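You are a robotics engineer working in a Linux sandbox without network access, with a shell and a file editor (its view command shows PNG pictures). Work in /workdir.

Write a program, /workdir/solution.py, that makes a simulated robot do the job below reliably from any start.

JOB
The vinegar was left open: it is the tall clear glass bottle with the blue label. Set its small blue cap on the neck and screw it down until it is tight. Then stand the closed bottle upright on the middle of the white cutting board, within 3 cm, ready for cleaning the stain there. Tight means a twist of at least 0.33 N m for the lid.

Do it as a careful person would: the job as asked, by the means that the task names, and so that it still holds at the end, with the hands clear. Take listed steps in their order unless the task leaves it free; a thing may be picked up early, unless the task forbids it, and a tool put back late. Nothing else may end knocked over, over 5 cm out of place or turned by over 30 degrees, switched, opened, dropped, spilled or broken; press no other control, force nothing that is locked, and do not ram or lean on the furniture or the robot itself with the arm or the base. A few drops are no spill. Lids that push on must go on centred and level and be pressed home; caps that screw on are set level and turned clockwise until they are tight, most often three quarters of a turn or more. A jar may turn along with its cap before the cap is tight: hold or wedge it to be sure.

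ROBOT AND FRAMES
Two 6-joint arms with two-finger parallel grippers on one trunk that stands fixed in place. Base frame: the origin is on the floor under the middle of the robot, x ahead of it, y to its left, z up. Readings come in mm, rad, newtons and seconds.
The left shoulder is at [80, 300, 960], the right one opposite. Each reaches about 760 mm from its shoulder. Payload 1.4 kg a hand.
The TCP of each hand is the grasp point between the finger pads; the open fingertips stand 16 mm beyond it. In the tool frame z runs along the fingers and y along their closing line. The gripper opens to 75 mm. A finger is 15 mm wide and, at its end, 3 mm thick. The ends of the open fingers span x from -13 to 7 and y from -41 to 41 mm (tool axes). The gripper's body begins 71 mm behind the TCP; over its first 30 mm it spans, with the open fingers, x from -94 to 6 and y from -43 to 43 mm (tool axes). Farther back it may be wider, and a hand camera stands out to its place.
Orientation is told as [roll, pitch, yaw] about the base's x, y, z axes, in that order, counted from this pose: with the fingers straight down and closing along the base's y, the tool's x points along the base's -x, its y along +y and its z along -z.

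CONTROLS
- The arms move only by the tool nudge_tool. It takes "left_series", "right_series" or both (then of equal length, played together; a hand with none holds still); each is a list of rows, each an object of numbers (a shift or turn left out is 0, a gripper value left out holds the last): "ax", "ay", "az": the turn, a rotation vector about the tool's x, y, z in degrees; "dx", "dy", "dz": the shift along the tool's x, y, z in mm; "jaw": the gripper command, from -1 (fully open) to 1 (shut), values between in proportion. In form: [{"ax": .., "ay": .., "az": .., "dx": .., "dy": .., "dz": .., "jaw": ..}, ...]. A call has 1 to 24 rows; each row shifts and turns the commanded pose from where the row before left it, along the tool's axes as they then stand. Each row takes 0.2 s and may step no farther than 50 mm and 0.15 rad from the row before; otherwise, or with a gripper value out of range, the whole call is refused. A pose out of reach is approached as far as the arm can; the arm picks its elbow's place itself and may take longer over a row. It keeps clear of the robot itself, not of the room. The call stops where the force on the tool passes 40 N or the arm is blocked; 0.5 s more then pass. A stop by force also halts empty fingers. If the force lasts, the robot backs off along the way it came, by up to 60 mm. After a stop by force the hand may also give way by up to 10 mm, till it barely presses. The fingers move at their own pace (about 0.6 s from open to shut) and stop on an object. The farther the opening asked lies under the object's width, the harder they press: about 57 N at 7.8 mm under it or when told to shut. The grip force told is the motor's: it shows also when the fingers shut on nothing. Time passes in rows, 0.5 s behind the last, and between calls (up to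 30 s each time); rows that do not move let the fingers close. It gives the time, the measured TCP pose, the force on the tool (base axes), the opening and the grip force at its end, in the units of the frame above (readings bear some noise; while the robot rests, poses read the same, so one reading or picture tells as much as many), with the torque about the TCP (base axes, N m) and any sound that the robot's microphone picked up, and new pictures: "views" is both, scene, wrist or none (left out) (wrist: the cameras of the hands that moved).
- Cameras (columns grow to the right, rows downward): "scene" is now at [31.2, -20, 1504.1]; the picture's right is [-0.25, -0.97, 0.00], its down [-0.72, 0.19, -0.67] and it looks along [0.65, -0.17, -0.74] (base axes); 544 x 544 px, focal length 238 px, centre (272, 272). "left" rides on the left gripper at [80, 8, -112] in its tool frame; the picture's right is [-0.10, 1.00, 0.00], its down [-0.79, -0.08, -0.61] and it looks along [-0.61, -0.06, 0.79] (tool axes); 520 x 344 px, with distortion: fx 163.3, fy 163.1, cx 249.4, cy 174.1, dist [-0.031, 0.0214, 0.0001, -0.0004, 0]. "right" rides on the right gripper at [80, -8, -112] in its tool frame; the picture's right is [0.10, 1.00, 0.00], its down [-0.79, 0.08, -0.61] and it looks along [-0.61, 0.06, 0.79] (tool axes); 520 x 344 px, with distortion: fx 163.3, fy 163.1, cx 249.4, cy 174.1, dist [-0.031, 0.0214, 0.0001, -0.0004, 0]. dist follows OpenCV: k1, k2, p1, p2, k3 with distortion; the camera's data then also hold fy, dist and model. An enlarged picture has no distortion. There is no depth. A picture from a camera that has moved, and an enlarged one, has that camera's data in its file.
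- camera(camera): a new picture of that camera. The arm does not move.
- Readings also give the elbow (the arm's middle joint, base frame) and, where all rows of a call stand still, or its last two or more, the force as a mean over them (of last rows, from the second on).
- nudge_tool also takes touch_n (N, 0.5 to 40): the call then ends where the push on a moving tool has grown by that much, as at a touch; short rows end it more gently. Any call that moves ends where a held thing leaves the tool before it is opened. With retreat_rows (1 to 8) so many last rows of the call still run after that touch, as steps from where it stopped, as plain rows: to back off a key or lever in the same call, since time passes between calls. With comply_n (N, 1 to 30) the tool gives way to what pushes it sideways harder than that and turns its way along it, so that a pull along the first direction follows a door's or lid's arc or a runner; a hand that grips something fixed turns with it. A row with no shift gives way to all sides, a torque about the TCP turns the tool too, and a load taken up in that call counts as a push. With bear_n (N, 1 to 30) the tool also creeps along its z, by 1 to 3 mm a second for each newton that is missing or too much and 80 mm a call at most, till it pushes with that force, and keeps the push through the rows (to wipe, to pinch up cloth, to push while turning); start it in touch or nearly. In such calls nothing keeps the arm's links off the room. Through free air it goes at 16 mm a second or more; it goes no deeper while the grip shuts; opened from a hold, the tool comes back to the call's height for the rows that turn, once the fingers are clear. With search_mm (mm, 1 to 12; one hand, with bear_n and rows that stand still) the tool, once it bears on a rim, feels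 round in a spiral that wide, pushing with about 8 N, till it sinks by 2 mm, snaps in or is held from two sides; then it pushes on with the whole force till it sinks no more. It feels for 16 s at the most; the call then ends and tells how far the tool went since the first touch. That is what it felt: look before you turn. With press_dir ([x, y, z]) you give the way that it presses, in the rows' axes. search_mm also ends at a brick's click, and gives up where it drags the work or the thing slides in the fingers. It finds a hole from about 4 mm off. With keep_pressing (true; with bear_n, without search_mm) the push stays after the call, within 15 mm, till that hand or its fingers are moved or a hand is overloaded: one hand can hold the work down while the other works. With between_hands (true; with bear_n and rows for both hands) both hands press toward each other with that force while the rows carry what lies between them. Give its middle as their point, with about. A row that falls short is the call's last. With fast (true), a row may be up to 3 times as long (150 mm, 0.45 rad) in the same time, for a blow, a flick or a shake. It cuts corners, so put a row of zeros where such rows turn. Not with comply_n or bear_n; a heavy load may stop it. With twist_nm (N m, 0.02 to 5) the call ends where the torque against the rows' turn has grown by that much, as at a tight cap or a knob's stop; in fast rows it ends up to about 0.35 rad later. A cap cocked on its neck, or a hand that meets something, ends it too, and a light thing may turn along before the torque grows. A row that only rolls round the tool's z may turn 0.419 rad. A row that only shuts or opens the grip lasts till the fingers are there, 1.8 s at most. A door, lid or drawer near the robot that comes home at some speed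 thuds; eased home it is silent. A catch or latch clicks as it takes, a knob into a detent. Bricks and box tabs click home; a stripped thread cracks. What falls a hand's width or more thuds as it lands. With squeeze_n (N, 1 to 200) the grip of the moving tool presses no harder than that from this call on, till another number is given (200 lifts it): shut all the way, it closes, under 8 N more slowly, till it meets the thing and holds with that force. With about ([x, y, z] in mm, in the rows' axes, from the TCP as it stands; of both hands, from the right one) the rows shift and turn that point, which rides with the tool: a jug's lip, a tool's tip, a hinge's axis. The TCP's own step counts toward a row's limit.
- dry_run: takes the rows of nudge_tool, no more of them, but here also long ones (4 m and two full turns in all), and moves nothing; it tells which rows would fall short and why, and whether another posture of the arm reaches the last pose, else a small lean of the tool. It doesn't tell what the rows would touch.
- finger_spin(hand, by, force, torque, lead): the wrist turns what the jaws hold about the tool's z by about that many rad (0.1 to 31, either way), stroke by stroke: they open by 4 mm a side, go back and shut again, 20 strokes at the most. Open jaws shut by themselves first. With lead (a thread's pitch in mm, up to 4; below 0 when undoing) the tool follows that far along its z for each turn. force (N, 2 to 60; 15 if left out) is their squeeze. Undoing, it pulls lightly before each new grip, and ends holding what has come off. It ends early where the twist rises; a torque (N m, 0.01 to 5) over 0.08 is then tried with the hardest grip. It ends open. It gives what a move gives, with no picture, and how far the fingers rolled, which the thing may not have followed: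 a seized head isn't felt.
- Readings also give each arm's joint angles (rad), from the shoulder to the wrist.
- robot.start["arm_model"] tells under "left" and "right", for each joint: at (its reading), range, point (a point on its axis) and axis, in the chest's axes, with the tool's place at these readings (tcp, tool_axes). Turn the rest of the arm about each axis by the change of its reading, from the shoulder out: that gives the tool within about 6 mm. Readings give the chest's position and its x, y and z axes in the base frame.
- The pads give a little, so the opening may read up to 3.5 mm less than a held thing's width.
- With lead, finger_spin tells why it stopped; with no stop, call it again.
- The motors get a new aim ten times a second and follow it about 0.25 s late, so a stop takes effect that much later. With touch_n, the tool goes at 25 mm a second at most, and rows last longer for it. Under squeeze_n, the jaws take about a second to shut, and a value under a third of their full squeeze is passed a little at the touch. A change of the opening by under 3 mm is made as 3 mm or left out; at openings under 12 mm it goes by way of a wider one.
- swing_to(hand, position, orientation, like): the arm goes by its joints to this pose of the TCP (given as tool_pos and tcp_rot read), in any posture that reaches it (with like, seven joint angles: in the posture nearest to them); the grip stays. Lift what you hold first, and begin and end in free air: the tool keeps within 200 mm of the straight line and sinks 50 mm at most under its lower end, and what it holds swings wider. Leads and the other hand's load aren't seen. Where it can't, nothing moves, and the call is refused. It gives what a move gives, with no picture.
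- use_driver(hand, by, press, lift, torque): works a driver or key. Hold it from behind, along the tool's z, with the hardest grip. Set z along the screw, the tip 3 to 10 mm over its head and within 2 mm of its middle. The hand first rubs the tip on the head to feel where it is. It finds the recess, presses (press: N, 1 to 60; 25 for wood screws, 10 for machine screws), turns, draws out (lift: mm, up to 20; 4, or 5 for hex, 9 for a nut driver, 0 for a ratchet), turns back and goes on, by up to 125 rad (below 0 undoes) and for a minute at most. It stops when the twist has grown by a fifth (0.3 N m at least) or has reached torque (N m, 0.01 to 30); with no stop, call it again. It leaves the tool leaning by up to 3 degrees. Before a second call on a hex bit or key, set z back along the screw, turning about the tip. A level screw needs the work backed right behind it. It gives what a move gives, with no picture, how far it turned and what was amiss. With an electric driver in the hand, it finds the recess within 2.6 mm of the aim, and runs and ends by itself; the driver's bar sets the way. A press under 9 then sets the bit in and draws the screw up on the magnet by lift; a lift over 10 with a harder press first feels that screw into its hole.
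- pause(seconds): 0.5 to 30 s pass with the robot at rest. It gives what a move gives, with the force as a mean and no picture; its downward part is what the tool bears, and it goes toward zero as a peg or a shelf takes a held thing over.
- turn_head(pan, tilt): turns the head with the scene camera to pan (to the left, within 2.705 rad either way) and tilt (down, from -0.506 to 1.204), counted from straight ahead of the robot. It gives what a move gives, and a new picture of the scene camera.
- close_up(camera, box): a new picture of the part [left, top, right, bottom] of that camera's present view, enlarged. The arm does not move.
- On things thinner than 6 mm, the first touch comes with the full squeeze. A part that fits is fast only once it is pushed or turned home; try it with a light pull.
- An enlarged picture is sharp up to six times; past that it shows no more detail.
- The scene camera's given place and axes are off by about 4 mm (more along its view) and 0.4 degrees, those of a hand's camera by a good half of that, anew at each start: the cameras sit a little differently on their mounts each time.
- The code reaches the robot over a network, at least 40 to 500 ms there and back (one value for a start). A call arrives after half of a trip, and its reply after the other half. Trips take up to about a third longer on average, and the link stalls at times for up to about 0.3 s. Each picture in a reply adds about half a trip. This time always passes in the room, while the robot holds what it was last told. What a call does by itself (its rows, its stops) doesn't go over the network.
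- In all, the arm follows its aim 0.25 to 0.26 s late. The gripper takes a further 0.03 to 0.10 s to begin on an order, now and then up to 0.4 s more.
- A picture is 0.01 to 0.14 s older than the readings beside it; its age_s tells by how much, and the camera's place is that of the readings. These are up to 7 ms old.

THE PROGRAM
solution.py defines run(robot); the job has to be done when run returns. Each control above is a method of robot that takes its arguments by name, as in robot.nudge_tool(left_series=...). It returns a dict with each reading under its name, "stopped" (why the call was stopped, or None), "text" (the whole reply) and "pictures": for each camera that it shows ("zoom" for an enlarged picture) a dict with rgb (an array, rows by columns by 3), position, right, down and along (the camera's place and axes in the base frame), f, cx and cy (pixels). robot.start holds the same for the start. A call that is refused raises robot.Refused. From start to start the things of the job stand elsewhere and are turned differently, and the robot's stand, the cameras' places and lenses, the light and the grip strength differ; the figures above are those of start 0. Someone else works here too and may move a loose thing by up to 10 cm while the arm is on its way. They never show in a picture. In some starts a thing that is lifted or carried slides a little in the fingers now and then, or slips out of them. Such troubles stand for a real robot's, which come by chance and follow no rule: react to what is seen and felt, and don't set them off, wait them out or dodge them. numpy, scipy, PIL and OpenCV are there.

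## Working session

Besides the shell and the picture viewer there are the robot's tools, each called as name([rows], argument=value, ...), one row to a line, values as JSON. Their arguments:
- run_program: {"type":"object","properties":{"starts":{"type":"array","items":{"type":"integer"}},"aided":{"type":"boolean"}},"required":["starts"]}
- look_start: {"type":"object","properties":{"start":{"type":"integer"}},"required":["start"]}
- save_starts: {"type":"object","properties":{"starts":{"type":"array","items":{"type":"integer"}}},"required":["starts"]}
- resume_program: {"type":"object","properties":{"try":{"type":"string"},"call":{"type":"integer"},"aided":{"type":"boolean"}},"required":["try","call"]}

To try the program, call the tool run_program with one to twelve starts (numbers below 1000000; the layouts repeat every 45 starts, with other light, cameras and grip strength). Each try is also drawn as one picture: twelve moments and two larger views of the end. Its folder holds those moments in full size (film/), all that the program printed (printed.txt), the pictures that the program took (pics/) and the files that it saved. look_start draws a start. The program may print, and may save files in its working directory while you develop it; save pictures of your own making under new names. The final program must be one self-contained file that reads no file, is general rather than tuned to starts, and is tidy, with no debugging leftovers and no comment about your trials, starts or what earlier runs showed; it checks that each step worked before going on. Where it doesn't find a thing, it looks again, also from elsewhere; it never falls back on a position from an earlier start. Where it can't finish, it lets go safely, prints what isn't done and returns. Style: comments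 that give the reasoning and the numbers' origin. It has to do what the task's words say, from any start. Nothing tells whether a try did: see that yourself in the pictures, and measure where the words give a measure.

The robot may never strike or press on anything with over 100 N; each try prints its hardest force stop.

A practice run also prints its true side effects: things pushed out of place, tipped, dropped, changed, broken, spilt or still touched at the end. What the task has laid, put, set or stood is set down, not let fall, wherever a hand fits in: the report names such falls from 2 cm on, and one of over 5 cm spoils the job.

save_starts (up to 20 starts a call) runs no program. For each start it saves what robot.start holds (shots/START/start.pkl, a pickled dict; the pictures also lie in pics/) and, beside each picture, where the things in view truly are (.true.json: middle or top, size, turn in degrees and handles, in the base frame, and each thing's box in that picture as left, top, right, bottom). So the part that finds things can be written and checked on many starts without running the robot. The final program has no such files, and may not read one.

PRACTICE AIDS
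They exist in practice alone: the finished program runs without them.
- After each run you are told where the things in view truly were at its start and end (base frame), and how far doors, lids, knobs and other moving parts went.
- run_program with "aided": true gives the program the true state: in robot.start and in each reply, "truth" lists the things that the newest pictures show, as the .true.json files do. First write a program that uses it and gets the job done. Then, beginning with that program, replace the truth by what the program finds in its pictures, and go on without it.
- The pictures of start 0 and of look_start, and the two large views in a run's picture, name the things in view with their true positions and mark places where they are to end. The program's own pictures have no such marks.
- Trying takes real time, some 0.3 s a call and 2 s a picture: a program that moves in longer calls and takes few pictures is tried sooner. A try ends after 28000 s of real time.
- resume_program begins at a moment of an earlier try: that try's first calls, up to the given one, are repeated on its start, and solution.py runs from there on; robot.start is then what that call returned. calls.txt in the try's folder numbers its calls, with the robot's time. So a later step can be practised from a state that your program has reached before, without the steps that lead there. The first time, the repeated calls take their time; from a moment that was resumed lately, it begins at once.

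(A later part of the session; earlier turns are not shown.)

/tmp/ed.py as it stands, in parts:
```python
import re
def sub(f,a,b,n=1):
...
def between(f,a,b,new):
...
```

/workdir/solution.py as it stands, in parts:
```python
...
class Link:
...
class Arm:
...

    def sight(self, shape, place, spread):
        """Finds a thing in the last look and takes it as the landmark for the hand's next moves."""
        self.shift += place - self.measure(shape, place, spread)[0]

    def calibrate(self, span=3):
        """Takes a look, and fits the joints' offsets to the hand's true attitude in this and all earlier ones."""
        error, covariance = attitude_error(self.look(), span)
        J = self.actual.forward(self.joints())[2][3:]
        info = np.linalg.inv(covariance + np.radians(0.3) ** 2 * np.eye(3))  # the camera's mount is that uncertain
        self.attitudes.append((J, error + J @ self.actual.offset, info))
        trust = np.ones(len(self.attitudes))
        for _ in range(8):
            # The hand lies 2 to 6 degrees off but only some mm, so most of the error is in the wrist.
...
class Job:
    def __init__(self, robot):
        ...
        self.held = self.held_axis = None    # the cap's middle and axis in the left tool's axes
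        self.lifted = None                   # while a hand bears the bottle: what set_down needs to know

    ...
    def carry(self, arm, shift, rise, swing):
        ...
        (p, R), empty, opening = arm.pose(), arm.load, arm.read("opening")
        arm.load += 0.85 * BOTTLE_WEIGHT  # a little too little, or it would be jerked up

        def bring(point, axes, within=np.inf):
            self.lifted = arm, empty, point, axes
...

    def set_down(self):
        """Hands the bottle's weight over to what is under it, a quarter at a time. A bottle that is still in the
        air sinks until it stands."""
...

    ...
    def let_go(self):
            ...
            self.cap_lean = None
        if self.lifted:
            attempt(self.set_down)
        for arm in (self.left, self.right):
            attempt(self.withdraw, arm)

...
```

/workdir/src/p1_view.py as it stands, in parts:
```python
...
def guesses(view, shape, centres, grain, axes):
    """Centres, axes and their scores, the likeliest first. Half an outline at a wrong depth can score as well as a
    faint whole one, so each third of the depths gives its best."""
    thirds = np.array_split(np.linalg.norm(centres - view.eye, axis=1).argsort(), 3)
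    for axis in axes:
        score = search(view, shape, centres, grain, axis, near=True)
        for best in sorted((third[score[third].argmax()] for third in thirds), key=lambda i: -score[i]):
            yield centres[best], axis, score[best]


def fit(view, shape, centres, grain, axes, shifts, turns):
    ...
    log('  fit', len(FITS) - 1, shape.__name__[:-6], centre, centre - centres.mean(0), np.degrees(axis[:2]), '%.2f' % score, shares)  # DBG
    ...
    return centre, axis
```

```bash
cd /workdir && python3 - <<'E'
exec(open('/tmp/ed.py').read())
sub(V,'''    """Centres, axes and their scores, the likeliest first. Half an outline at a wrong depth can score as well as a
    faint whole one, so each third of the depths gives its best."""
    thirds = np.array_split(np.linalg.norm(centres - view.eye, axis=1).argsort(), 3)
''','''    """Centres, axes and their scores, the likeliest first. At a coarse grain, half an outline at a wrong depth can
    score as well as a faint whole one, so each third of the depths gives its best."""
    bands = np.array_split(np.linalg.norm(centres - view.eye, axis=1).argsort(), 3 if grain > 1 else 1)
''')
sub(V,'(third[score[third].argmax()] for third in thirds)','(band[score[band].argmax()] for band in bands)')
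sub(V,'''    # One edge may be hidden, but not two. A whole outline may be faint, as the ring's is in a warm light.
    if score < (0.35 if shares.mean() >= 0.92 else 0.5) or shares.mean() < 0.7 or np.sort(shares)[1] < 0.5:
''','''    # One edge may be hidden, but not two. A clear sight scores 0.7; the more of it was found, the fainter it may be.
    if shares.mean() < 0.7 or np.sort(shares)[1] < 0.5 or score * shares.mean() < 0.38:
''')
sub(A,'''    def sight(self, shape, place, spread):
        """Finds a thing in the last look and takes it as the landmark for the hand's next moves."""
        self.shift += place - self.measure(shape, place, spread)[0]
''','''    def sight(self, shape, place, spread):
        """Finds a thing in the last look and takes it as the landmark for the hand's next moves. If it does not show,
        the hand rises and looks again, which gives the thing another background."""
        try:
            seen = self.measure(shape, place, spread)[0]
        except Setback:
            p, R = self.pose()
            self.move(p + 20 * UP, R, step=15)
            self.look()
            seen = self.measure(shape, place, spread)[0]
        self.shift += place - seen
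''')
sub(J,'''        self.lifted = None                   # while a hand bears the bottle: what set_down needs to know''',
'''        self.lifted = self.bound_for = None  # while a hand bears the bottle: what set_down needs; where it is to go''')
sub(J,'''        arm.load += 0.85 * BOTTLE_WEIGHT  # a little too little, or it would be jerked up
''','''        arm.load += 0.85 * BOTTLE_WEIGHT  # a little too little, or it would be jerked up
        self.bound_for = p + shift
''')
sub(J,'''    def set_down(self):
''','''    def carry_on(self):
        """After a slip, the fingers mostly close on the bottle again, higher up. Astride the board's edge it would
        topple when they open, so from there it is carried on with that grip."""
        if self.lifted is None:
            return
        arm, empty = self.lifted[:2]
        self.link.call("pause", seconds=0.5)  # for the hand to come to rest
        p, end = arm.pose()[0], self.bound_for
        log('  carry on?', p, arm.read("opening"), off_board(self.board, p))  # DBG
        # The bottle's axis may be 20 mm from the TCP by now.
        if arm.read("opening") > MOUTH_R and (FUZZ.get('edge') or -20 < off_board(self.board, p) < BODY_R + 20):  # DBG
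#FINAL        if arm.read("opening") > MOUTH_R and -20 < off_board(self.board, p) < BODY_R + 20:
            arm.load = empty
            self.carry(arm, (end - p) * [1, 1, 0], BOARD[2] + 20, arm.bearing(end) - arm.bearing(p))

    def set_down(self):
''')
sub(J,'''        if self.lifted:
            attempt(self.set_down)
''','''        attempt(self.carry_on)
        if self.lifted:
            attempt(self.set_down)
''')
E
python3 fq4.py 032 033 035; python3 mk.py 035_start46 183; tail -25 solution.py; cat mk.py
```

```text
035_start83 0 ring_shape 2.0 d 49.4 da 0.0 [0.79 0.8  0.64 1.  ] [1. 1. 1. 1.] 0.47
035_start89 0 ring_shape 2.0 d 2.9 da 0.0 [0.93 1.   1.   0.7 ] [1.  1.  1.  0.7] 0.45
622 0.17939519882202148
        print(f"Not done: {' and '.join(self.undone())}.")


def attempt(step, *arguments):
    """For the steps that get the hands free. One that is stopped is tried again from where it got to."""
    for _ in range(2):
        try:
            return step(*arguments)
        except Setback as setback:
            print(f"Setback while letting go: {setback}.")
            log('SETBACK in let_go', setback)  # DBG


def run(robot):
    try:  # DBG
        Job(robot).work()  # DBG
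    finally:  # DBG
        dump()  # DBG
#FINAL    Job(robot).work()

STATE=b'\x80\x04\x95y!\x00\x00\x00\x00\x00\x00}\x94(\x8c\x05calls\x94K\xb7\x8c\x04left\x94}\x94(\x8c\x04side\x94h\x02\x8c\x07as_read\x94}\x94(\x8c\x04used\x94\x8c\x16numpy._core.multiarray\x94\x8c\x0c_reconstruct\x94\x93\x94\x8c\x05numpy\x94\x8c\x07ndarray\x94\x93\x94K\x00\x85\x94C\x01b\x94\x87\x94R\x94(K\x01K\x07\x85\x94h\x0b\x8c\x05dtype\x94\x93\x94\x8c\x02b1\x94\x89\x88\x87\x94R\x94(K\x03\x8c\x01|\x94NNNJ\xff\xff\xff\xffJ\xff\xff\xff\xffK\x00t\x94b\x89C\x07\x01\x01\x00\x01\x01\x01\x01\x94t\x94b\x8c\x04home\x94h\nh\rK\x00\x85\x94h\x0f\x87\x94R\x94(K\x01K\x06\x85\x94h\x14\x8c\x02f8\x94\x89\x88\x87\x94R\x94(K\x03\x8c\x01<\x94NNNJ\xff\xff\xff\xffJ\xff\xff\xff\xffK\x00t\x94b\x89C0\x0bc\x0bA\x0eJx?ke\xc2/\xf5\xf3\xdc?\xd1y\x8d]\xa2z\xf9?\xb9\xa5\xd5\x90\xb8G\xf1?\xbba\xdb\xa2\xcc\x06\xf9?\xb6\xbeHh\xcb\xb9t\xbf\x94t\x94b\x8c\x03low\x94h\nh\rK\x00\x85\x94h\x0f\x87\x94R\x94(K\x01K\x06\x85\x94h#\x89C0C\xff\x04\x17+\xaa\x04\xc0\x17\x0e\x84d\x01\x93\xf8\xbf\x00R\x9b8\xb9\xdf\xa1?\x17\x0e\x84d\x01\x93\xf8\xbf\x00R\x9b8\xb9\xdf\xa1?\'\x83\xa3\xe4\xd5y\x00\xc0\x94t\x94b\x8c\x04high\x94h\nh\rK\x00\x85\x94h\x0f\x87\x94R\x94(K\x01K\x06\x85\x94h#\x89C0H\x1bG\xac\xc5\'\x08@\'\x83\xa3\xe4\xd5y\x00@\x90\x88)\x91Do\x08@\x17\x0e\x84d\x01\x93\xf8?_{fI\x80\xda\x08@\'\x83\xa3\xe4\xd5y\x00@\x94t\x94b\x8c\x05floor\x94h\nh\rK\x00\x85\x94h\x0f\x87\x94R\x94(K\x01K\x06\x85\x94h#\x89C0C\xff\x04\x17+\xaa\x04\xc0\x17\x0e\x84d\x01\x93\xf8\xbf\xcd\xcc\xcc\xcc\xcc\xcc\xdc?\x17\x0e\x84d\x01\x93\xf8\xbf\x00R\x9b8\xb9\xdf\xa1?\'\x83\xa3\xe4\xd5y\x00\xc0\x94t\x94b\x8c\x06points\x94h\nh\rK\x00\x85\x94h\x0f\x87\x94R\x94(K\x01K\x06K\x03\x86\x94h#\x89C\x90\xcd\xcc\xcc\xcc\xcc\x0cN@fffff\xber@\xcd\xcc\xcc\xcc\xcc\xb8\x8c@fffff\x06T@\xcc\xcc\xcc\xcc\xcc\xbcr@\x00\x00\x00\x00\x00\x00\x8e@\x00\x00\x00\x00\x00ph@\x99\x99\x99\x99\x99\xb1r@\x00\x00\x00\x00\x00\xb6\x92@gffff\x8e{@\x99\x99\x99\x99\x99\x99r@\x00\x00\x00\x00\x00\xcc\x91@\x9a\x99\x99\x99\x99\x19~@fffff\x96r@\xcd\xcc\xcc\xcc\xcc\xa6\x90@43333\xab{@fffff\x96r@\xcd\xcc\xcc\xcc\xcc\x16\x90@\x94t\x94b\x8c\x04axes\x94h\nh\rK\x00\x85\x94h\x0f\x87\x94R\x94(K\x01K\x06K\x03\x86\x94h#\x89C\x90\x00\x00\x00\x00\x00\x00\x00\x00\x00\x00\x00\x00\x00\x00\x00\x00\x00\x00\x00\x00\x00\x00\xf0\xbf\xa3m(\xa0}*x?$w\x01\x80\xdb\xff\xef?\x00\x00\x00\x00\x00\x00\x00\x00\xa3m(\xa0}*x?$w\x01\x80\xdb\xff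\xef?\x00\x00\x00\x00\x00\x00\x00\x00\xa3m(\xa0}*x?$w\x01\x80\xdb\xff\xef?\x00\x00\x00\x00\x00\x00\x00\x00\x16\xdb\xbb~\xb3\xfe\xef?g\xa8\x81\xd9\xda*x\xbf\x1a!\xda\xa734\x91?\xe1\xfc/6-4\x91\xbf\xa9h\xbbW\x92\xda{?Wc\xc6\x82\xa7\xfe\xef?\x94t\x94b\x8c\x03tcp\x94h\nh\rK\x00\x85\x94h\x0f\x87\x94R\x94(K\x01K\x03\x85\x94h#\x89C\x18gffff\x0ey@\x00\x00\x00\x00\x00\x90r@\x00\x00\x00\x00\x00\x10\x8c@\x94t\x94b\x8c\x04tool\x94h\nh\rK\x00\x85\x94h\x0f\x87\x94R\x94(K\x01K\x03K\x03\x86\x94h#\x89CH&\x12\xb6\xdcS\xfe\xef\xbf\x1c\xfc"\x0c~\xf3\x86?\xec<B\xddg7\x91?  \x05&K\xb8\x86?\xee\xdd\x9c\x8aN\xff\xef?\xb3I\xdf\xd0+\xd4{\xbf\xbc!\x8e\x02\xfeJ\x91\xbf\x15\x89\xaa\x95#\x0f{\xbf\xf4f\xe3)\xa7\xfe\xef\xbf\x94t\x94b\x8c\x06offset\x94h\nh\rK\x00\x85\x94h\x0f\x87\x94R\x94(K\x01K\x06\x85\x94h#\x89C0\x00\x00\x00\x00\x00\x00\x00\x00\x00\x00\x00\x00\x00\x00\x00\x00\x00\x00\x00\x00\x00\x00\x00\x00\x00\x00\x00\x00\x00\x00\x00\x00\x00\x00\x00\x00\x00\x00\x00\x00\x00\x00\x00\x00\x00\x00\x00\x00\x94t\x94bu\x8c\x06actual\x94}\x94(h\x07h\nh\rK\x00\x85\x94h\x0f\x87\x94R\x94(K\x01K\x07\x85\x94h\x17\x89C\x07\x01\x01\x00\x01\x01\x01\x01\x94t\x94bh\x1ch\nh\rK\x00\x85\x94h\x0f\x87\x94R\x94(K\x01K\x06\x85\x94h#\x89C0\x0bc\x0bA\x0eJx?ke\xc2/\xf5\xf3\xdc?\xd1y\x8d]\xa2z\xf9?\xb9\xa5\xd5\x90\xb8G\xf1?\xbba\xdb\xa2\xcc\x06\xf9?\xb6\xbeHh\xcb\xb9t\xbf\x94t\x94bh(h\nh\rK\x00\x85\x94h\x0f\x87\x94R\x94(K\x01K\x06\x85\x94h#\x89C0C\xff\x04\x17+\xaa\x04\xc0\x17\x0e\x84d\x01\x93\xf8\xbf\x00R\x9b8\xb9\xdf\xa1?\x17\x0e\x84d\x01\x93\xf8\xbf\x00R\x9b8\xb9\xdf\xa1?\'\x83\xa3\xe4\xd5y\x00\xc0\x94t\x94bh/h\nh\rK\x00\x85\x94h\x0f\x87\x94R\x94(K\x01K\x06\x85\x94h#\x89C0H\x1bG\xac\xc5\'\x08@\'\x83\xa3\xe4\xd5y\x00@\x90\x88)\x91Do\x08@\x17\x0e\x84d\x01\x93\xf8?_{fI\x80\xda\x08@\'\x83\xa3\xe4\xd5y\x00@\x94t\x94bh6h\nh\rK\x00\x85\x94h\x0f\x87\x94R\x94(K\x01K\x06\x85\x94h#\x89C0C\xff\x04\x17+\xaa\x04\xc0\x17\x0e\x84d\x01\x93\xf8\xbf\xcd\xcc\xcc\xcc\xcc\xcc\xdc?\x17\x0e\x84d\x01\x93\xf8\xbf\x00R\x9b8\xb9\xdf\xa1?\'\x83\xa3\xe4\xd5y\x00\xc0\x94t\x94bh=h\nh\rK\x00\x85\x94h\x0f\x87\x94R\x94(K\x01K\x06K\x03\x86\x94h#\x89C\x90\xcd\xcc\xcc\xcc\xcc\x0cN@fffff\xber@\xcd\xcc\xcc\xcc\xcc\xb8\x8c@fffff\x06T@\xcc\xcc\xcc\xcc\xcc\xbcr@\x00\x00\x00\x00\x00\x00\x8e@\x00\x00\x00\x00\x00ph@\x99\x99\x99\x99\x99\xb1r@\x00\x00\x00\x00\x00\xb6\x92@gffff\x8e{@\x99\x99\x99\x99\x99\x99r@\x00\x00\x00\x00\x00\xcc\x91@\x9a\x99\x99\x99\x99\x19~@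fffff\x96r@\xcd\xcc\xcc\xcc\xcc\xa6\x90@43333\xab{@fffff\x96r@\xcd\xcc\xcc\xcc\xcc\x16\x90@\x94t\x94bhDh\nh\rK\x00\x85\x94h\x0f\x87\x94R\x94(K\x01K\x06K\x03\x86\x94h#\x89C\x90\x00\x00\x00\x00\x00\x00\x00\x00\x00\x00\x00\x00\x00\x00\x00\x00\x00\x00\x00\x00\x00\x00\xf0\xbf\xa3m(\xa0}*x?$w\x01\x80\xdb\xff\xef?\x00\x00\x00\x00\x00\x00\x00\x00\xa3m(\xa0}*x?$w\x01\x80\xdb\xff\xef?\x00\x00\x00\x00\x00\x00\x00\x00\xa3m(\xa0}*x?$w\x01\x80\xdb\xff\xef?\x00\x00\x00\x00\x00\x00\x00\x00\x16\xdb\xbb~\xb3\xfe\xef?g\xa8\x81\xd9\xda*x\xbf\x1a!\xda\xa734\x91?\xe1\xfc/6-4\x91\xbf\xa9h\xbbW\x92\xda{?Wc\xc6\x82\xa7\xfe\xef?\x94t\x94bhKh\nh\rK\x00\x85\x94h\x0f\x87\x94R\x94(K\x01K\x03\x85\x94h#\x89C\x18gffff\x0ey@\x00\x00\x00\x00\x00\x90r@\x00\x00\x00\x00\x00\x10\x8c@\x94t\x94bhRh\nh\rK\x00\x85\x94h\x0f\x87\x94R\x94(K\x01K\x03K\x03\x86\x94h#\x89CH&\x12\xb6\xdcS\xfe\xef\xbf\x1c\xfc"\x0c~\xf3\x86?\xec<B\xddg7\x91?  \x05&K\xb8\x86?\xee\xdd\x9c\x8aN\xff\xef?\xb3I\xdf\xd0+\xd4{\xbf\xbc!\x8e\x02\xfeJ\x91\xbf\x15\x89\xaa\x95#\x0f{\xbf\xf4f\xe3)\xa7\xfe\xef\xbf\x94t\x94bhYh\nh\rK\x00\x85\x94h\x0f\x87\x94R\x94(K\x01K\x06\x85\x94h#\x89C0\x03\xfe\xe6t\x8a\x07}\xbf\xab\x94\x8a\xaa\x94\x16u\xbff\x93\x8a\xaa\x94\x16u\xbfQd\xe0\xaeY5\xb8\xbf\x8fK\x9e`\xf2r\x90?\xe4*#\xe7<\x17\xad?\x94t\x94bu\x8c\x03aim\x94h\nh\rK\x00\x85\x94h\x0f\x87\x94R\x94(K\x01K\x03\x85\x94h#\x89C\x18\xca\xc7\xd59_ u@\x0eC\xf1%\xdbix@][C?\xf9\x8a\x8e@\x94t\x94bh\nh\rK\x00\x85\x94h\x0f\x87\x94R\x94(K\x01K\x03K\x03\x86\x94h#\x89CH\xbc3\xfa\x89\x04}\xeb\xbfA\xf1\xcf\x8b\x0b\x18\xbd\xbf\x16\xf3\xcd\xd3\x9f\xf2\xdf?\xb7\xec(\xb9\xe6?\xb9\xbff\xae\x98\x1d\xec\xca\xef?\x8a\xece\xa2\xfc\xe8\xac?V\xe2\xbd\xccb\x13\xe0\xbfT\xb2\xad\xcc`\xf4G\xbf\x86\xceC\xee?\xab\xeb\xbf\x94t\x94b\x86\x94\x8c\x05shift\x94h\nh\rK\x00\x85\x94h\x0f\x87\x94R\x94(K\x01K\x03\x85\x94h#\x89C\x18\x10\xf0\x1bj8\xc4B\xc0\xa0\x84\x9d\x99:\x88\xf1\xbf\x80\xc9\x13\x8b\x16\xdf\x1b\xc0\x94t\x94b\x8c\x04load\x94h\x08\x8c\x06scalar\x94\x93\x94h#C\x08\x98\xe8\xc0\xc3\x9a\xa7\xd3?\x94\x86\x94R\x94\x8c\tattitudes\x94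]\x94(h\nh\rK\x00\x85\x94h\x0f\x87\x94R\x94(K\x01K\x03K\x06\x86\x94h#\x89C\x90\x00\x00\x00\x00\x00\x00\x00\x00[\x1e\\\xa8\x03\xe7u?Z\x1e\\\xa8\x03\xe7u?[\x1e\\\xa8\x03\xe7u?\xb0/\x97\xfa\xb5\xfe\xef?\xc4\x14^\x0b\x85R\x91\xbf\x00\x00\x00\x00\x00\x00\x00\x00\xa8\xe0\x80\x04\xe2\xff\xef?\xa7\xe0\x80\x04\xe2\xff\xef?\xa8\xe0\x80\x04\xe2\xff\xef?\xad\x1c(\x0fs\xe7u\xbf\x8dv\x9b\xd6\x08d}?\x00\x00\x00\x00\x00\x00\xf0\xbf\x00\x00\x00\x00\x00\x00\x00\x00\xed\xa4,\x97\x0f\xa5f\xbbd\x1a\xb4\xda-\xb3\x7f;9\xaci\x8c\x1cR\x91?f\x8c\x02\xeb\x9d\xfe\xef?\x94t\x94bh\nh\rK\x00\x85\x94h\x0f\x87\x94R\x94(K\x01K\x03\x85\x94h#\x89C\x18\xf3\xedC(%\xd7\x84?\xe1)\x19\xb2\xadf\xbb\xbf\x1a\x1d\xa6\xa7\xb2\xc6\xac?\x94t\x94bh\nh\rK\x00\x85\x94h\x0f\x87\x94R\x94(K\x01K\x03K\x03\x86\x94h#\x89CHb\x0eW\xdf\xd2\x8b\xdf@\x9e\t\x9a\xc8\xd0\xdd^@:\xd0\x04n&\xd9\x9b\xc0\xa0\t\x9a\xc8\xd0\xdd^@\xbd\x81\xd1#\xac\xa5\xdf@\x1a\xd6\xeb\x88\xedA\xe2\xbf:\xd0\x04n&\xd9\x9b\xc0b\xd6\xeb\x88\xedA\xe2\xbf1\x94L2\xf32\xe0@\x94t\x94b\x87\x94h\nh\rK\x00\x85\x94h\x0f\x87\x94R\x94(K\x01K\x03K\x06\x86\x94h#\x89C\x90\x00\x00\x00\x00\x00\x00\x00\x00\x1e\xf4\xf4^\x86Z\xac?\x1d\xf4\xf4^\x86Z\xac?\x1d\xf4\xf4^\x86Z\xac?O\x06\xfdWqw\xd6?\x83\xb7\xb4\x9b+E\xec\xbf\x00\x00\x00\x00\x00\x00\x00\x00\xbe\xdcB\xd2m\xf3\xef?\xbe\xdcB\xd2m\xf3\xef?\xbe\xdcB\xd2m\xf3\xef?\x92\x9d\xf7\xcb5\xf0\x93\xbf\xa0\xae$\xfc\x86\xc4\xd4?\x00\x00\x00\x00\x00\x00\xf0\xbf\x00\x00\x00\x00\x00\x00\x00\x00\xacMn\xaft\xee0\xbcyh\x0fN\x04\x1e\'\xbcS\xfd\xb8t\x01\xf5\xed?!\x94&\x93u\xa1\xd5?\x94t\x94bh\nh\rK\x00\x85\x94h\x0f\x87\x94R\x94(K\x01K\x03\x85\x94h#\x89C\x18\xaa\xc6\xa4<\x8cV\xac\xbf\xebM*\xd4\xb7\x18\xb6\xbf\xd4\xe7\xbe_S\xb0\xa4?\x94t\x94bh\nh\rK\x00\x85\x94h\x0f\x87\x94R\x94(K\x01K\x03K\x03\x86\x94h#\x89CH\xc60\xbd755\xe0@\n\xff\xd6\xea\x8b\x02\x89\xc0\xf9\xb7\xef\xae\x1e\x8e\x9a\xc0\x0b\xff\xd6\xea\x8b\x02\x89\xc0\xc7\x0e\xc0\xaf\x15\x9e\xdf@DX\x108\x1b\x9f\x9b\xc0\xf8\xb7\xef\xae\x1e\x8e\x9a\xc0BX\x108\x1b\x9f\x9b\xc0Kh\xa2\x17\xe8\xdd\xde@\x94t\x94b\x87\x94h\nh\rK\x00\x85\x94h\x0f\x87\x94R\x94(K\x01K\x03K\x06\x86\x94h#\x89C\x90\x00\x00\x00\x00\x00\x00\x00\x00(\xfc\x9bg\xda\x06\xda\xbf(\xfc\x9bg\xda\x06\xda\xbf\'\xfc\x9bg\xda\x06\xda\xbf7\xb0\x8bj\xdfL\xe8?<\xdf\xfe[\x00\xea\xe1\xbf\x00\x00\x00\x00\x00\x00\x00\x00\xb7u\x8f\x81\x03<\xed?\xb6u\x8f\x81\x03<\xed?\xb5u\x8f\x81\x03<\xed?\xf1\xf5\xdf\x08I\xa2\xd5?b\xc8\xa31j\x99\xb8\xbf\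x00\x00\x00\x00\x00\x00\xf0\xbf\x00\x00\x00\x00\x00\x00\x00\x00T\x8d|\x1d\xaa\xa40<t{\xd8\r\xe3\xc4.<\'\'\x11aG\xca\xe1?\'\xe9#\x95=V\xea?\x94t\x94bh\nh\rK\x00\x85\x94h\x0f\x87\x94R\x94(K\x01K\x03\x85\x94h#\x89C\x18\xaa\x04@\x92= \x95?\xbf\t\x8d\x8aW\xac\xb8\xbf\xeb\x16u/\x88\x05\xb1?\x94t\x94bh\nh\rK\x00\x85\x94h\x0f\x87\x94R\x94(K\x01K\x03K\x03\x86\x94h#\x89CH\xb5\xeb\xfd\xcf>\x8a\xe0@f\x93\x94f\xf9\xffe\xc0\xd6\\D\xf1\xe6*\x89\xc0d\x93\x94f\xf9\xffe\xc0\xce\xdfV\xe9\xa2\x1b\xdd@g\x90\xc7\xda/\xa6\x96\xc0\xd4\\D\xf1\xe6*\x89\xc0h\x90\xc7\xda/\xa6\x96\xc0O_z*\xa4\r\xd6@\x94t\x94b\x87\x94h\nh\rK\x00\x85\x94h\x0f\x87\x94R\x94(K\x01K\x03K\x06\x86\x94h#\x89C\x90\x00\x00\x00\x00\x00\x00\x00\x00P\xfe\xc3\x16\x9d\'\xdc?Q\xfe\xc3\x16\x9d\'\xdc?Q\xfe\xc3\x16\x9d\'\xdc?W\xbd\x05\x04\n\xc6\xda?<JK\x9f\xc9\xee\xec\xbf\x00\x00\x00\x00\x00\x00\x00\x00m\xc3\x9bA\xba\xbc\xec?n\xc3\x9bA\xba\xbc\xec?m\xc3\x9bA\xba\xbc\xec?kr\xaaB(;\xca\xbf \xbf\xc2\xfc\xac\xbdJ\xbf\x00\x00\x00\x00\x00\x00\xf0\xbf\x00\x00\x00\x00\x00\x00\x00\x00\x01Z\x91\xb5\x19^ <\x86]\x90\xdf\x08\xdb$<\xabc(\xdb\xddP\xec?\x01C\x89\xe4\x84W\xdb?\x94t\x94bh\nh\rK\x00\x85\x94h\x0f\x87\x94R\x94(K\x01K\x03\x85\x94h#\x89C\x18\x02\xa6`\xe8\x86\xfb\xb6\xbf\x90\x0f\x1e\xce;c\xb9\xbf\xce\xdb@,v\xca\xb0?\x94t\x94bh\nh\rK\x00\x85\x94h\x0f\x87\x94R\x94(K\x01K\x03K\x03\x86\x94h#\x89CH\xad\x04\xb5\xea~\x97\xde@\xe0.\xcf\xf2;\x0e \xc0\xfb-\x1f\xa9\xaeG\xa6\xc0\x14/\xcf\xf2;\x0e \xc0\xf1e\x821\xc5\xa5\xde@d\x9dEJ\x08\xad\x8b\xc0\xfa-\x1f\xa9\xaeG\xa6\xc0d\x9dEJ\x08\xad\x8b\xc0g\xa4\xd2\xacw\x98\xd9@\x94t\x94b\x87\x94h\nh\rK\x00\x85\x94h\x0f\x87\x94R\x94(K\x01K\x03K\x06\x86\x94h#\x89C\x90\x00\x00\x00\x00\x00\x00\x00\x00$\x98\x1d\x90\xc9N\xe2?$\x98\x1d\x90\xc9N\xe2?$\x98\x1d\x90\xc9N\xe2?\xe9\x1b\xc4]\xfa\xe0\xd0?\xea\'\xd6\xddBR\xee\xbf\x00\x00\x00\x00\x00\x00\x00\x00\xf9\xf1n\x83\xd8>\xea?\xf8\xf1n\x83\xd8>\xea?\xf9\xf1n\x83\xd8>\xea?\xa0\x14^\xf3P\x8c\xc7\xbfs\xc7\x91\xbc\xfd4\xc1?\x00\x00\x00\x00\x00\x00\xf0\xbf\x00\x00\x00\x00\x00\x00\x00\x00#\xc7\xb5\x85\xa9\xbb\x03\xbc\xf6\x1c\xe9n\x05\xa4\x01\xbc/\x17Br\xecL\xee?\xf2p\x0f\x10-\x8f\xd2?\x94t\x94bh\nh\rK\x00\x85\x94h\x0f\x87\x94R\x94(K\x01K\x03\x85\x94h#\x89C\x18\xc8\xae\x05\x18\x18\xe1\xba\xbf\xe0\x98\xfd\x1c\xe0=\xb5\xbf\t\xb5\x8f\x03J.\xa3?\x94t\x94bh\nh\rK\x00\x85\x94h\x0f\x87\x94R\x94(K\x01K\x03K\x03\x86\x94h#\x89CHJ!\xf4o\xc9\x07\xdd@\xcf}D\xec\xd5F\x8b\xc0\xdcg\x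a1|)\xbc\xb0@\xce}D\xec\xd5F\x8b\xc0<^c!\xb6\x9a\xd9@\x13\xbf\xf3\xdd\x98\xb2p@\xddg\xa1|)\xbc\xb0@\x13\xbf\xf3\xdd\x98\xb2p@\ra\xf2\x1e\xa5\xc9\xdb@\x94t\x94b\x87\x94e\x8c\x07middles\x94]\x94(h\xb5h#C\x08\x00\x00\x00\x00\x00\x00\xf0\xbf\x94\x86\x94R\x94h\xb5h#C\x08\x9a\x99\x99\x99\x99\x99\xf1\xbf\x94\x86\x94R\x94h\xb5h#C\x08\x00\x00\x00\x00\x00\x00\xf0\xbf\x94\x86\x94R\x94e\x8c\x04miss\x94h\xb5h#C\x08\x05\xeb\x8d\r\xe5\xa8;?\x94\x86\x94R\x94u\x8c\x05right\x94}\x94(h\x04j)\x01\x00\x00h\x05}\x94(h\x07h\nh\rK\x00\x85\x94h\x0f\x87\x94R\x94(K\x01K\x07\x85\x94h\x17\x89C\x07\x01\x01\x00\x01\x01\x01\x01\x94t\x94bh\x1ch\nh\rK\x00\x85\x94h\x0f\x87\x94R\x94(K\x01K\x06\x85\x94h#\x89C0f\xbd\x18\xca\x89ve\xbf\xe7\x18\x90\xbd\xde\xfd\xdd?\xc1\x90\xd5\xad\x9e\x13\xfa?\xed\x81V`\xc8\xea\xf0?G=D\xa3;\x08\xf9?bJ$\xd1\xcb(v\xbf\x94t\x94bh(h\nh\rK\x00\x85\x94h\x0f\x87\x94R\x94(K\x01K\x06\x85\x94h#\x89C0C\xff\x04\x17+\xaa\x04\xc0\x17\x0e\x84d\x01\x93\xf8\xbf\x00R\x9b8\xb9\xdf\xa1?\x17\x0e\x84d\x01\x93\xf8\xbf\x00R\x9b8\xb9\xdf\xa1?\'\x83\xa3\xe4\xd5y\x00\xc0\x94t\x94bh/h\nh\rK\x00\x85\x94h\x0f\x87\x94R\x94(K\x01K\x06\x85\x94h#\x89C0H\x1bG\xac\xc5\'\x08@\'\x83\xa3\xe4\xd5y\x00@\x90\x88)\x91Do\x08@\x17\x0e\x84d\x01\x93\xf8?_{fI\x80\xda\x08@\'\x83\xa3\xe4\xd5y\x00@\x94t\x94bh6h\nh\rK\x00\x85\x94h\x0f\x87\x94R\x94(K\x01K\x06\x85\x94h#\x89C0C\xff\x04\x17+\xaa\x04\xc0\x17\x0e\x84d\x01\x93\xf8\xbf\xcd\xcc\xcc\xcc\xcc\xcc\xdc?\x17\x0e\x84d\x01\x93\xf8\xbf\x00R\x9b8\xb9\xdf\xa1?\'\x83\xa3\xe4\xd5y\x00\xc0\x94t\x94bh=h\nh\rK\x00\x85\x94h\x0f\x87\x94R\x94(K\x01K\x06K\x03\x86\x94h#\x89C\x90\xcd\xcc\xcc\xcc\xcc\x0cN@\x9a\x99\x99\x99\x99\xc1r\xc0\xcd\xcc\xcc\xcc\xcc\xb8\x8c@fffff\x06T@\x9a\x99\x99\x99\x99\xc1r\xc0\x00\x00\x00\x00\x00\x00\x8e@\xcd\xcc\xcc\xcc\xcc\xech@gffff\xc6r\xc0\x00\x00\x00\x00\x00\xae\x92@43333\x93{@\x9a\x99\x99\x99\x99\xd1r\xc0\x00\x00\x00\x00\x00\x90\x91@43333\xfb}@43333\xd3r\xc0\x00\x00\x00\x00\x00f\x90@43333{{@gffff\xcer\xc0\x9a\x99\x99\x99\x99\xb5\x8f@\x94t\x94bhDh\nh\rK\x00\x85\x94h\x0f\x87\x94R\x94(K\x01K\x06K\x03\x86\x94h#\x89C\x90\x00\x00\x00\x00\x00\x00\x00\x00\x00\x00\x00\x00\x00\x00\x00\x00\x00\x00\x00\x00\x00\x00\xf0?\xd8D8\xa7\x93Le?G\xb1b\xe9\xf8\xff\xef?\x00\x00\x00\x00\x00\x00\x00\x00\xd8D8\xa7\x93Le?G\xb1b\xe9\xf8\xff\xef?\x00\x00\x00\x00\x00\x00\x00\x00\xd8D8\xa7\x93Le?G\xb1b\xe9\xf8\xff\xef?\x00\x00\x00\x00\x00\x00\x00\x00\x9cJ\x9bw%\xff\xef\xbfB\xa6j\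x80\x92Le?\xee\'/\xb9\xdb\x14\x8d?\x04\x93E"\xbb\x14\x8d\xbfa*_Q\xbe6z?B b\x9c\x01\xff\xef\xbf\x94t\x94bhKh\nh\rK\x00\x85\x94h\x0f\x87\x94R\x94(K\x01K\x03\x85\x94h#\x89C\x18\xcd\xcc\xcc\xcc\xcc\x9cx@43333\xc3r\xc033333\xa3\x8b@\x94t\x94bhRh\nh\rK\x00\x85\x94h\x0f\x87\x94R\x94(K\x01K\x03K\x03\x86\x94h#\x89CH\xf7\t\xa2\n$\xff\xef\xbf,\x0e\xa9\xab"\xf9f\xbf\xd8\xf0b\xe4\x90\x19\x8d\xbf\xde4\x13\xe6\xba\xb7g\xbf\x99\x00u\x88\xcc\xff\xef?\x15P\xa5\x16\x89!z?$\x7f-\xd7\x00\x10\x8d?[\xcaba\xf8Kz?A\xa6p\x9b\x01\xff\xef\xbf\x94t\x94bhYh\nh\rK\x00\x85\x94h\x0f\x87\x94R\x94(K\x01K\x06\x85\x94h#\x89C0\x00\x00\x00\x00\x00\x00\x00\x00\x00\x00\x00\x00\x00\x00\x00\x00\x00\x00\x00\x00\x00\x00\x00\x00\x00\x00\x00\x00\x00\x00\x00\x00\x00\x00\x00\x00\x00\x00\x00\x00\x00\x00\x00\x00\x00\x00\x00\x00\x94t\x94buh`}\x94(h\x07h\nh\rK\x00\x85\x94h\x0f\x87\x94R\x94(K\x01K\x07\x85\x94h\x17\x89C\x07\x01\x01\x00\x01\x01\x01\x01\x94t\x94bh\x1ch\nh\rK\x00\x85\x94h\x0f\x87\x94R\x94(K\x01K\x06\x85\x94h#\x89C0f\xbd\x18\xca\x89ve\xbf\xe7\x18\x90\xbd\xde\xfd\xdd?\xc1\x90\xd5\xad\x9e\x13\xfa?\xed\x81V`\xc8\xea\xf0?G=D\xa3;\x08\xf9?bJ$\xd1\xcb(v\xbf\x94t\x94bh(h\nh\rK\x00\x85\x94h\x0f\x87\x94R\x94(K\x01K\x06\x85\x94h#\x89C0C\xff\x04\x17+\xaa\x04\xc0\x17\x0e\x84d\x01\x93\xf8\xbf\x00R\x9b8\xb9\xdf\xa1?\x17\x0e\x84d\x01\x93\xf8\xbf\x00R\x9b8\xb9\xdf\xa1?\'\x83\xa3\xe4\xd5y\x00\xc0\x94t\x94bh/h\nh\rK\x00\x85\x94h\x0f\x87\x94R\x94(K\x01K\x06\x85\x94h#\x89C0H\x1bG\xac\xc5\'\x08@\'\x83\xa3\xe4\xd5y\x00@\x90\x88)\x91Do\x08@\x17\x0e\x84d\x01\x93\xf8?_{fI\x80\xda\x08@\'\x83\xa3\xe4\xd5y\x00@\x94t\x94bh6h\nh\rK\x00\x85\x94h\x0f\x87\x94R\x94(K\x01K\x06\x85\x94h#\x89C0C\xff\x04\x17+\xaa\x04\xc0\x17\x0e\x84d\x01\x93\xf8\xbf\xcd\xcc\xcc\xcc\xcc\xcc\xdc?\x17\x0e\x84d\x01\x93\xf8\xbf\x00R\x9b8\xb9\xdf\xa1?\'\x83\xa3\xe4\xd5y\x00\xc0\x94t\x94bh=h\nh\rK\x00\x85\x94h\x0f\x87\x94R\x94(K\x01K\x06K\x03\x86\x94h#\x89C\x90\xcd\xcc\xcc\xcc\xcc\x0cN@\x9a\x99\x99\x99\x99\xc1r\xc0\xcd\xcc\xcc\xcc\xcc\xb8\x8c@fffff\x06T@\x9a\x99\x99\x99\x99\xc1r\xc0\x00\x00\x00\x00\x00\x00\x8e@\xcd\xcc\xcc\xcc\xcc\xech@gffff\xc6r\xc0\x00\x00\x00\x00\x00\xae\x92@43333\x93{@\x9a\x99\x99\x99\x99\xd1r\xc0\x00\x00\x00\x00\x00\x90\x91@43333\xfb}@43333\xd3r\xc0\x00\x00\x00\x00\x00f\x90@43333{{@gffff\xcer\xc0\x9a\x99\x99\x99\x99\xb5\x8f@\x94t\x94bhDh\nh\rK\x00\x85\x94h\x0f\x87\x94R\x94(K\x01K\x06K\x03\x86\x94h#\x89C\x90\x00\x00\x00\x00\x00\x00\x00\x00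\x00\x00\x00\x00\x00\x00\x00\x00\x00\x00\x00\x00\x00\x00\xf0?\xd8D8\xa7\x93Le?G\xb1b\xe9\xf8\xff\xef?\x00\x00\x00\x00\x00\x00\x00\x00\xd8D8\xa7\x93Le?G\xb1b\xe9\xf8\xff\xef?\x00\x00\x00\x00\x00\x00\x00\x00\xd8D8\xa7\x93Le?G\xb1b\xe9\xf8\xff\xef?\x00\x00\x00\x00\x00\x00\x00\x00\x9cJ\x9bw%\xff\xef\xbfB\xa6j\x80\x92Le?\xee\'/\xb9\xdb\x14\x8d?\x04\x93E"\xbb\x14\x8d\xbfa*_Q\xbe6z?B b\x9c\x01\xff\xef\xbf\x94t\x94bhKh\nh\rK\x00\x85\x94h\x0f\x87\x94R\x94(K\x01K\x03\x85\x94h#\x89C\x18\xcd\xcc\xcc\xcc\xcc\x9cx@43333\xc3r\xc033333\xa3\x8b@\x94t\x94bhRh\nh\rK\x00\x85\x94h\x0f\x87\x94R\x94(K\x01K\x03K\x03\x86\x94h#\x89CH\xf7\t\xa2\n$\xff\xef\xbf,\x0e\xa9\xab"\xf9f\xbf\xd8\xf0b\xe4\x90\x19\x8d\xbf\xde4\x13\xe6\xba\xb7g\xbf\x99\x00u\x88\xcc\xff\xef?\x15P\xa5\x16\x89!z?$\x7f-\xd7\x00\x10\x8d?[\xcaba\xf8Kz?A\xa6p\x9b\x01\xff\xef\xbf\x94t\x94bhYh\nh\rK\x00\x85\x94h\x0f\x87\x94R\x94(K\x01K\x06\x85\x94h#\x89C0\xa8\x8dF\xe4\xf1\xc8S\xbf \x92\xe5u8>k\xbf\x1f\x91\xe5u8>k\xbf8\xb8\xee\xda\x1eF\xaf\xbf\xb8\xeb\xac.\n\x17\x96?l\x0f\xd7\xe5\xc4\xd2\x9b?\x94t\x94buh\x9eh\nh\rK\x00\x85\x94h\x0f\x87\x94R\x94(K\x01K\x03\x85\x94h#\x89C\x18x\x99\x05\xe1\xb5\xd1q@\x8c\x16\xbf\x96\xec\xed~\xc0\xb3\xe1\xc7\x9c:a\x8e@\x94t\x94bh\nh\rK\x00\x85\x94h\x0f\x87\x94R\x94(K\x01K\x03K\x03\x86\x94h#\x89CH\x87\xaa\xeaa.\xba\xea\xbf\xdf\xbe\xf6\xa2\xadL\xc2?6`J\xe3\xea\xfd\xe0?\xbe\x95\xa4w\xdes\xc2?5i\xca7\xfb\xa3\xef?7.\x9b\xd7\xcf3\xa4\xbf\x99\xb1G\x8cD\xfb\xe0\xbfA\x1c\xb0\xc4\xc7Q\xa6?~\xbcSe)\x16\xeb\xbf\x94t\x94b\x86\x94h\xach\nh\rK\x00\x85\x94h\x0f\x87\x94R\x94(K\x01K\x03\x85\x94h#\x89C\x18\xe0]}\x98\xbbY7\xc0\xc0`-\xd4\xc9#\x16@\x00\x00\xf9\x85w\x02\xe9?\x94t\x94bh\xb3h\xb5h#C\x08\x1b\xe3\x19\x92\xbe\xe2\x98\xbf\x94\x86\x94R\x94h\xb9]\x94(h\nh\rK\x00\x85\x94h\x0f\x87\x94R\x94(K\x01K\x03K\x06\x86\x94h#\x89C\x90\x00\x00\x00\x00\x00\x00\x00\x00\x8d\x8el\x9cg\xfbd?\x8c\x8el\x9cg\xfbd?\x8c\x8el\x9cg\xfbd?\t\xd1H\x8a+\xff\xef\xbf\x84\xe7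)\x9b\x11\xac\x8c\xbf\x00\x00\x00\x00\x00\x00\x00\x00\x9b\xef\x02\x1f\xf9\xff\xef?\x9c\xef\x02\x1f\xf9\xff\xef?\x9d\xef\x02\x1f\xf9\xff\xef?\xb3f4fl\xfbd?\xcf\x87\xb0\xf1y\xb4|?\x00\x00\x00\x00\x00\x00\xf0?\x00\x00\x00\x00\x00\x00\x00\x00\xc0$\x16\xd9\rDj;\xec\xfb\xec=\xcd\xbe\x99\xbbvn\nj\xe9\xac\x8c?v\xbfx\xf6\xfe\xfe\xef\xbf\x94t\x94bh\nh\rK\x00\x85\x94h\x0f\x87\x94R\x94(K\x01K\x03\x85\x94h#\x89C\x18\xa6\xa88 \xe3\'\x96\xbf(&>\xe6\x95\xe6\xb2\xbfD$\x8eTOk\x9d\xbf\x94t\x94bh\nh\rK\x00\x85\x94h\x0f\x87\x94R\x94(K\x01K\x03K\x03\x86\x94h#\x89CH\xd6pa\x15\xa1<\xdd@\xd2\xa59\xfb\xc9$\x8a@\xb1\xf0\x93Ni\x1c\xa7\xc0\xd6\xa59\xfb\xc9$\x8a@\x18\n\xc2\xbc\x1e\x10\xdf@\xbf\n\xeb\x18\xd7\x94y@\xaf\xf0\x93Ni\x1c\xa7\xc0\xbb\n\xeb\x18\xd7\x94y@\xbcjO\x91\xe0\x13\xe0@\x94t\x94b\x87\x94h\nh\rK\x00\x85\x94h\x0f\x87\x94R\x94(K\x01K\x03K\x06\x86\x94h#\x89C\x90\x00\x00\x00\x00\x00\x00\x00\x00?\xc3+K*8\xac\xbf@\xc3+K*8\xac\xbfA\xc3+K*8\xac\xbf\x01p\xc2\x01\x0cm\xd6\xbfwk\xd7\xe4\tM\xec?\x00\x00\x00\x00\x00\x00\x00\x00|\xc6y=\x8c\xf3\xef?}\xc6y=\x8c\xf3\xef?~\xc6y=\x8c\xf3\xef?8~\xcd\x95j\xce\x93\xbf\xe0\x18\xf7/\x9d\x9f\xd4?\x00\x00\x00\x00\x00\x00\xf0?\x00\x00\x00\x00\x00\x00\x00\x00\x80\x85\xb2\x9c\x81r\xf2;S!\x9b\xdb\x86\xce,\xbc\xd1\x1d\xae\x84\xf9\xf6\xed\xbf\x8e\xdfq\x12\x9e\x9b\xd5\xbf\x94t\x94bh\nh\rK\x00\x85\x94h\x0f\x87\x94R\x94(K\x01K\x03\x85\x94h#\x89C\x18\xaay\xe021\xac\x96?\x14dS\x8c\x14\xad\xae\xbfM\x99\xa1\xf34\x86\xa0\xbf\x94t\x94bh\nh\rK\x00\x85\x94h\x0f\x87\x94R\x94(K\x01K\x03K\x03\x86\x94h#\x89CH\x1a\xde23\xb6\x1d\xdf@\x1f\xc7:&\xc4n\x86@d$m\xff\x05\xb8\xa9\xc0\x1f\xc7:&\xc4n\x86@R_#]\xa9\xe6\xd9@c\xf1+\xbd\x87\rq@e$m\xff\x05\xb8\xa9\xc0c\xf1+\xbd\x87\rq@\xf8\xb0!\x01\x1e[\xdc@\x94t\x94b\x87\x94h\nh\rK\x00\x85\x94h\x0f\x87\x94R\x94(K\x01K\x03K\x06\x86\x94h#\x89C\x90\x00\x00\x00\x00\x00\x00\x00\x00\xde6\xe2O]$\xe9?\xde6\xe2O]$\xe9?\xde6\xe2O]$\xe9?\xc2\x1f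,p}\xa1\xe1\xbf\xd1\xe8\x1dR\t\xf8\xe1?\x00\x00\x00\x00\x00\x00\x00\x00\x83\xf64\xa5\xbf\xcb\xe3?\x83\xf64\xa5\xbf\xcb\xe3?\x83\xf64\xa5\xbf\xcb\xe3?lE\xc5\x90ld\xe6?? x\xf8:\x9b\xb7\xbf\x00\x00\x00\x00\x00\x00\xf0?\x00\x00\x00\x00\x00\x00\x00\x00`\x12G}g\xf6\xf6;\xfc-\xd1\xccC\x82\x07<D\xd7\xb9\x0eB\x1a\xdd\xbf\xf8\xd8\xd6\xc5OP\xea\xbf\x94t\x94bh\nh\rK\x00\x85\x94h\x0f\x87\x94R\x94(K\x01K\x03\x85\x94h#\x89C\x18\xc5\x10Wi\x1c-\xa7\xbf$\x96\xb5b\x8e\x19\xa0\xbf\x0e\xa1\xa2b\x85\xc8\x9a\xbf\x94t\x94bh\nh\rK\x00\x85\x94h\x0f\x87\x94R\x94(K\x01K\x03K\x03\x86\x94h#\x89CH\xb4\xe0\xad\xfd\xb7\x01\xe1@\xdb\xbe%\x93\x0f\xeau\xc0\'\xdb\x0f5>B\x93\xc0\xdc\xbe%\x93\x0f\xeau\xc0\x85c\xa9\x8b\xab\xf5\xdd@\x08\x84g\xd74;o\xc0\'\xdb\x0f5>B\x93\xc0\x08\x84g\xd74;o\xc0\x93\xc2>\x98|{\xdf@\x94t\x94b\x87\x94h\nh\rK\x00\x85\x94h\x0f\x87\x94R\x94(K\x01K\x03K\x06\x86\x94h#\x89C\x90\x00\x00\x00\x00\x00\x00\x00\x00;\xd9\x17\xdc \xd7\xc2\xbf<\xd9\x17\xdc \xd7\xc2\xbf;\xd9\x17\xdc \xd7\xc2\xbf$\x1e\x0c\xd7\n\x1d\xe8\xbf/j\x84\xb9\xb3\x8c\xc4?\x00\x00\x00\x00\x00\x00\x00\x00\x86}gA\xc6\xa6\xef?\x85}gA\xc6\xa6\xef?\x84}gA\xc6\xa6\xef?\xc4\x87`\x96\xea\xb4\xbc\xbf\x13P\xbb\x97Q\x92\xed?\x00\x00\x00\x00\x00\x00\xf0?\x00\x00\x00\x00\x00\x00\x00\x00\x18\x1fu_\xc8\x05\xb1;`\xc0m\xbb\xaf\n\xc5\xbb\x01#\xba\xc4v\xba\xe4\xbf\x80\x13\\*[1\xd6\xbf\x94t\x94bh\nh\rK\x00\x85\x94h\x0f\x87\x94R\x94(K\x01K\x03\x85\x94h#\x89C\x18\xd2 \x87\x80\xce[n\xbf\xb3\x82\xd6`\x96\xf1\xa2\xbf\x88\r\xd1a\xbb)\x9c\xbf\x94t\x94bh\nh\rK\x00\x85\x94h\x0f\x87\x94R\x94(K\x01K\x03K\x03\x86\x94h#\x89CH\xeb\xe3Cn\xebW\xdf@W\xdb\x94>>\x9br\xc0\x1a\xd1&\xf7b\t\x9d@W\xdb\x94>>\x9br\xc0:\x16\xc2 9U\xdb@\xfa\x86\x0e\xb4]\x01\x82@\x19\xd1&\xf7b\t\x9d@\xf9\x86\x0e\xb4]\x01\x82@\xc2"\x1a\xa7R\xd5\xde@\x94t\x94b\x87\x94h\nh\rK\x00\x85\x94h\x0f\x87\x94R\x94(K\x01K\x03K\x06\x86\x94h#\x89C\x90\x00\x00\x00\x00\x00\x00\x00\x00\xc61\xb6\xa9U\x1c\xda\xbf\xc61\xb6\xa9U\x1c\xda\xbf\xc61\xb6\xa9U\x1c\xda\xbf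)\xb8o#\xd9\xb0\xd5\xbf\x0e\xc9 y\x83\x12\xe5?\x00\x00\x00\x00\x00\x00\x00\x00\xe0\xbf^,97\xed?\xe0\xbf^,97\xed?\xe0\xbf^,97\xed?\x8fB\xec:\xafb\xc3\xbf\x81\xa1\x04,\x93U\xe5?\x00\x00\x00\x00\x00\x00\xf0?\x00\x00\x00\x00\x00\x00\x00\x00\x88\xe6\xa8\x03\x05\xaf\x00\xbc\x10\xe4\xdd5{g\xe2;\xff\xac\xe1u\xa5\xb6\xed\xbf\xf5R\xbc\xfd\xe3W\xd6\xbf\x94t\x94bh\nh\rK\x00\x85\x94h\x0f\x87\x94R\x94(K\x01K\x03\x85\x94h#\x89C\x18\xee#\x11.^\x8f\xa0?"$\xc7\x9d\xa3\x8e\xaa\xbf\xac\x8d"\xa1){\xa0\xbf\x94t\x94bh\nh\rK\x00\x85\x94h\x0f\x87\x94R\x94(K\x01K\x03K\x03\x86\x94h#\x89CH\xd0B\xe0\x99*\xf7\xdf@\xca\x89A\t\x08\nh@7\xbf\xe3/\xfa\xa1\x93\xc0\xca\x89A\t\x08\nh@\x1f\x87\x99\xf0\xce\xb3\xdf@\xc6\x85%0)t\x14\xc06\xbf\xe3/\xfa\xa1\x93\xc0\xac\x85%0)t\x14\xc0e\xc5\xf4df)\xdf@\x94t\x94b\x87\x94ej\x1a\x01\x00\x00]\x94(h\xb5h#C\x08\x00\x00\x00\x00\x00\x00\xd0?\x94\x86\x94R\x94h\xb5h#C\x08\x9a\x99\x99\x99\x99\x99\xc9?\x94\x86\x94R\x94h\xb5h#C\x08\xcd\xcc\xcc\xcc\xcc\xcc\xe4\xbf\x94\x86\x94R\x94h\xb5h#C\x08\x00\x00\x00\x00\x00\x00\xd0\xbf\x94\x86\x94R\x94ej%\x01\x00\x00h\xb5h#C\x08x-r\xb8\x80\x06\xf1>\x94\x86\x94R\x94u\x8c\x03job\x94}\x94(\x8c\x04edge\x94G@|\xc0\x00\x00\x00\x00\x00\x8c\x05board\x94h\nh\rK\x00\x85\x94h\x0f\x87\x94R\x94(K\x01K\x02\x85\x94h#\x89C\x10\xd9\xe8>\x03\xb1f\x82@\xdbc\xd8\xe0\xf0\xa9g\xc0\x94t\x94bh\xb5h#C\x08\x87D\xe7J\x18W\xc6\xbf\x94\x86\x94R\x94\x86\x94\x8c\x04ring\x94h\nh\rK\x00\x85\x94h\x0f\x87\x94R\x94(K\x01K\x03\x85\x94h#\x89C\x18\x00\x00\x00\x00\x00\x00\x80@\x00\x00\x00\x00\x00\x00"@\x00\x00\x00\x00\x00\xa8\x90@\x94t\x94b\x8c\x03cap\x94N\x8c\ncalibrated\x94\x88\x8c\x06seated\x94\x88\x8c\x06capped\x94\x88\x8c\x05tight\x94\x88\x8c\x08cap_lean\x94N\x8c\x04held\x94h\nh\rK\x00\x85\x94h\x0f\x87\x94R\x94(K\x01K\x03\x85\x94h#\x89C\x18\xe8\xf5B\x1d\xb1m\xd8?\x00\x00\x00\x00\x00\x00\x00\x80\xc4\x18\xe0_\xf42\xe0?\x94t\x94b\x8c\theld_axis\x94h\nh\rK\x00\x85\x94h\x0f\x87\x94R\x94(K\x01K\x03\x85\x94h#\x89C\x18h\xd7-0y\x00\xed\xbf\x00\x00\x00\x00\x00\x00\x00\x00R\x987w-\x0c\xdb\xbf\x94t\x94b\x8c\x06lifted\x94Nuu.'
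def go(job): job.work()
def run(robot):
    try: go(restore(robot))
    finally: dump()
import sys,pickle,re
P=['src/p0_head.py','src/dbg.py','src/p1_view.py','src/p2_arm.py','src/p3_scene.py','src/p4_job.py']
if sys.argv[1:]==['final']:
    src=''.join(open(f).read() for f in P if 'dbg' not in f)
    src=''.join(l[6:] if l.startswith('#FINAL') else l for l in src.splitlines(True) if not l.rstrip().endswith('# DBG'))
else:
    src=''.join(open(f).read() for f in P)
    if len(sys.argv)==2: src+=open(sys.argv[1]).read()
    elif len(sys.argv)>2:
        b=pickle.load(open(f'runs/{sys.argv[1]}/states.pkl','rb'))[sys.argv[2]]
        body=open(sys.argv[3]).read() if len(sys.argv)>3 else 'def go(job): job.work()\n'
        src+='\nSTATE=%r\n'%b+body+'def run(robot):\n    try: go(restore(robot))\n    finally: dump()\n'
open('solution.py','w').write(src); compile(src,'s','exec')
```

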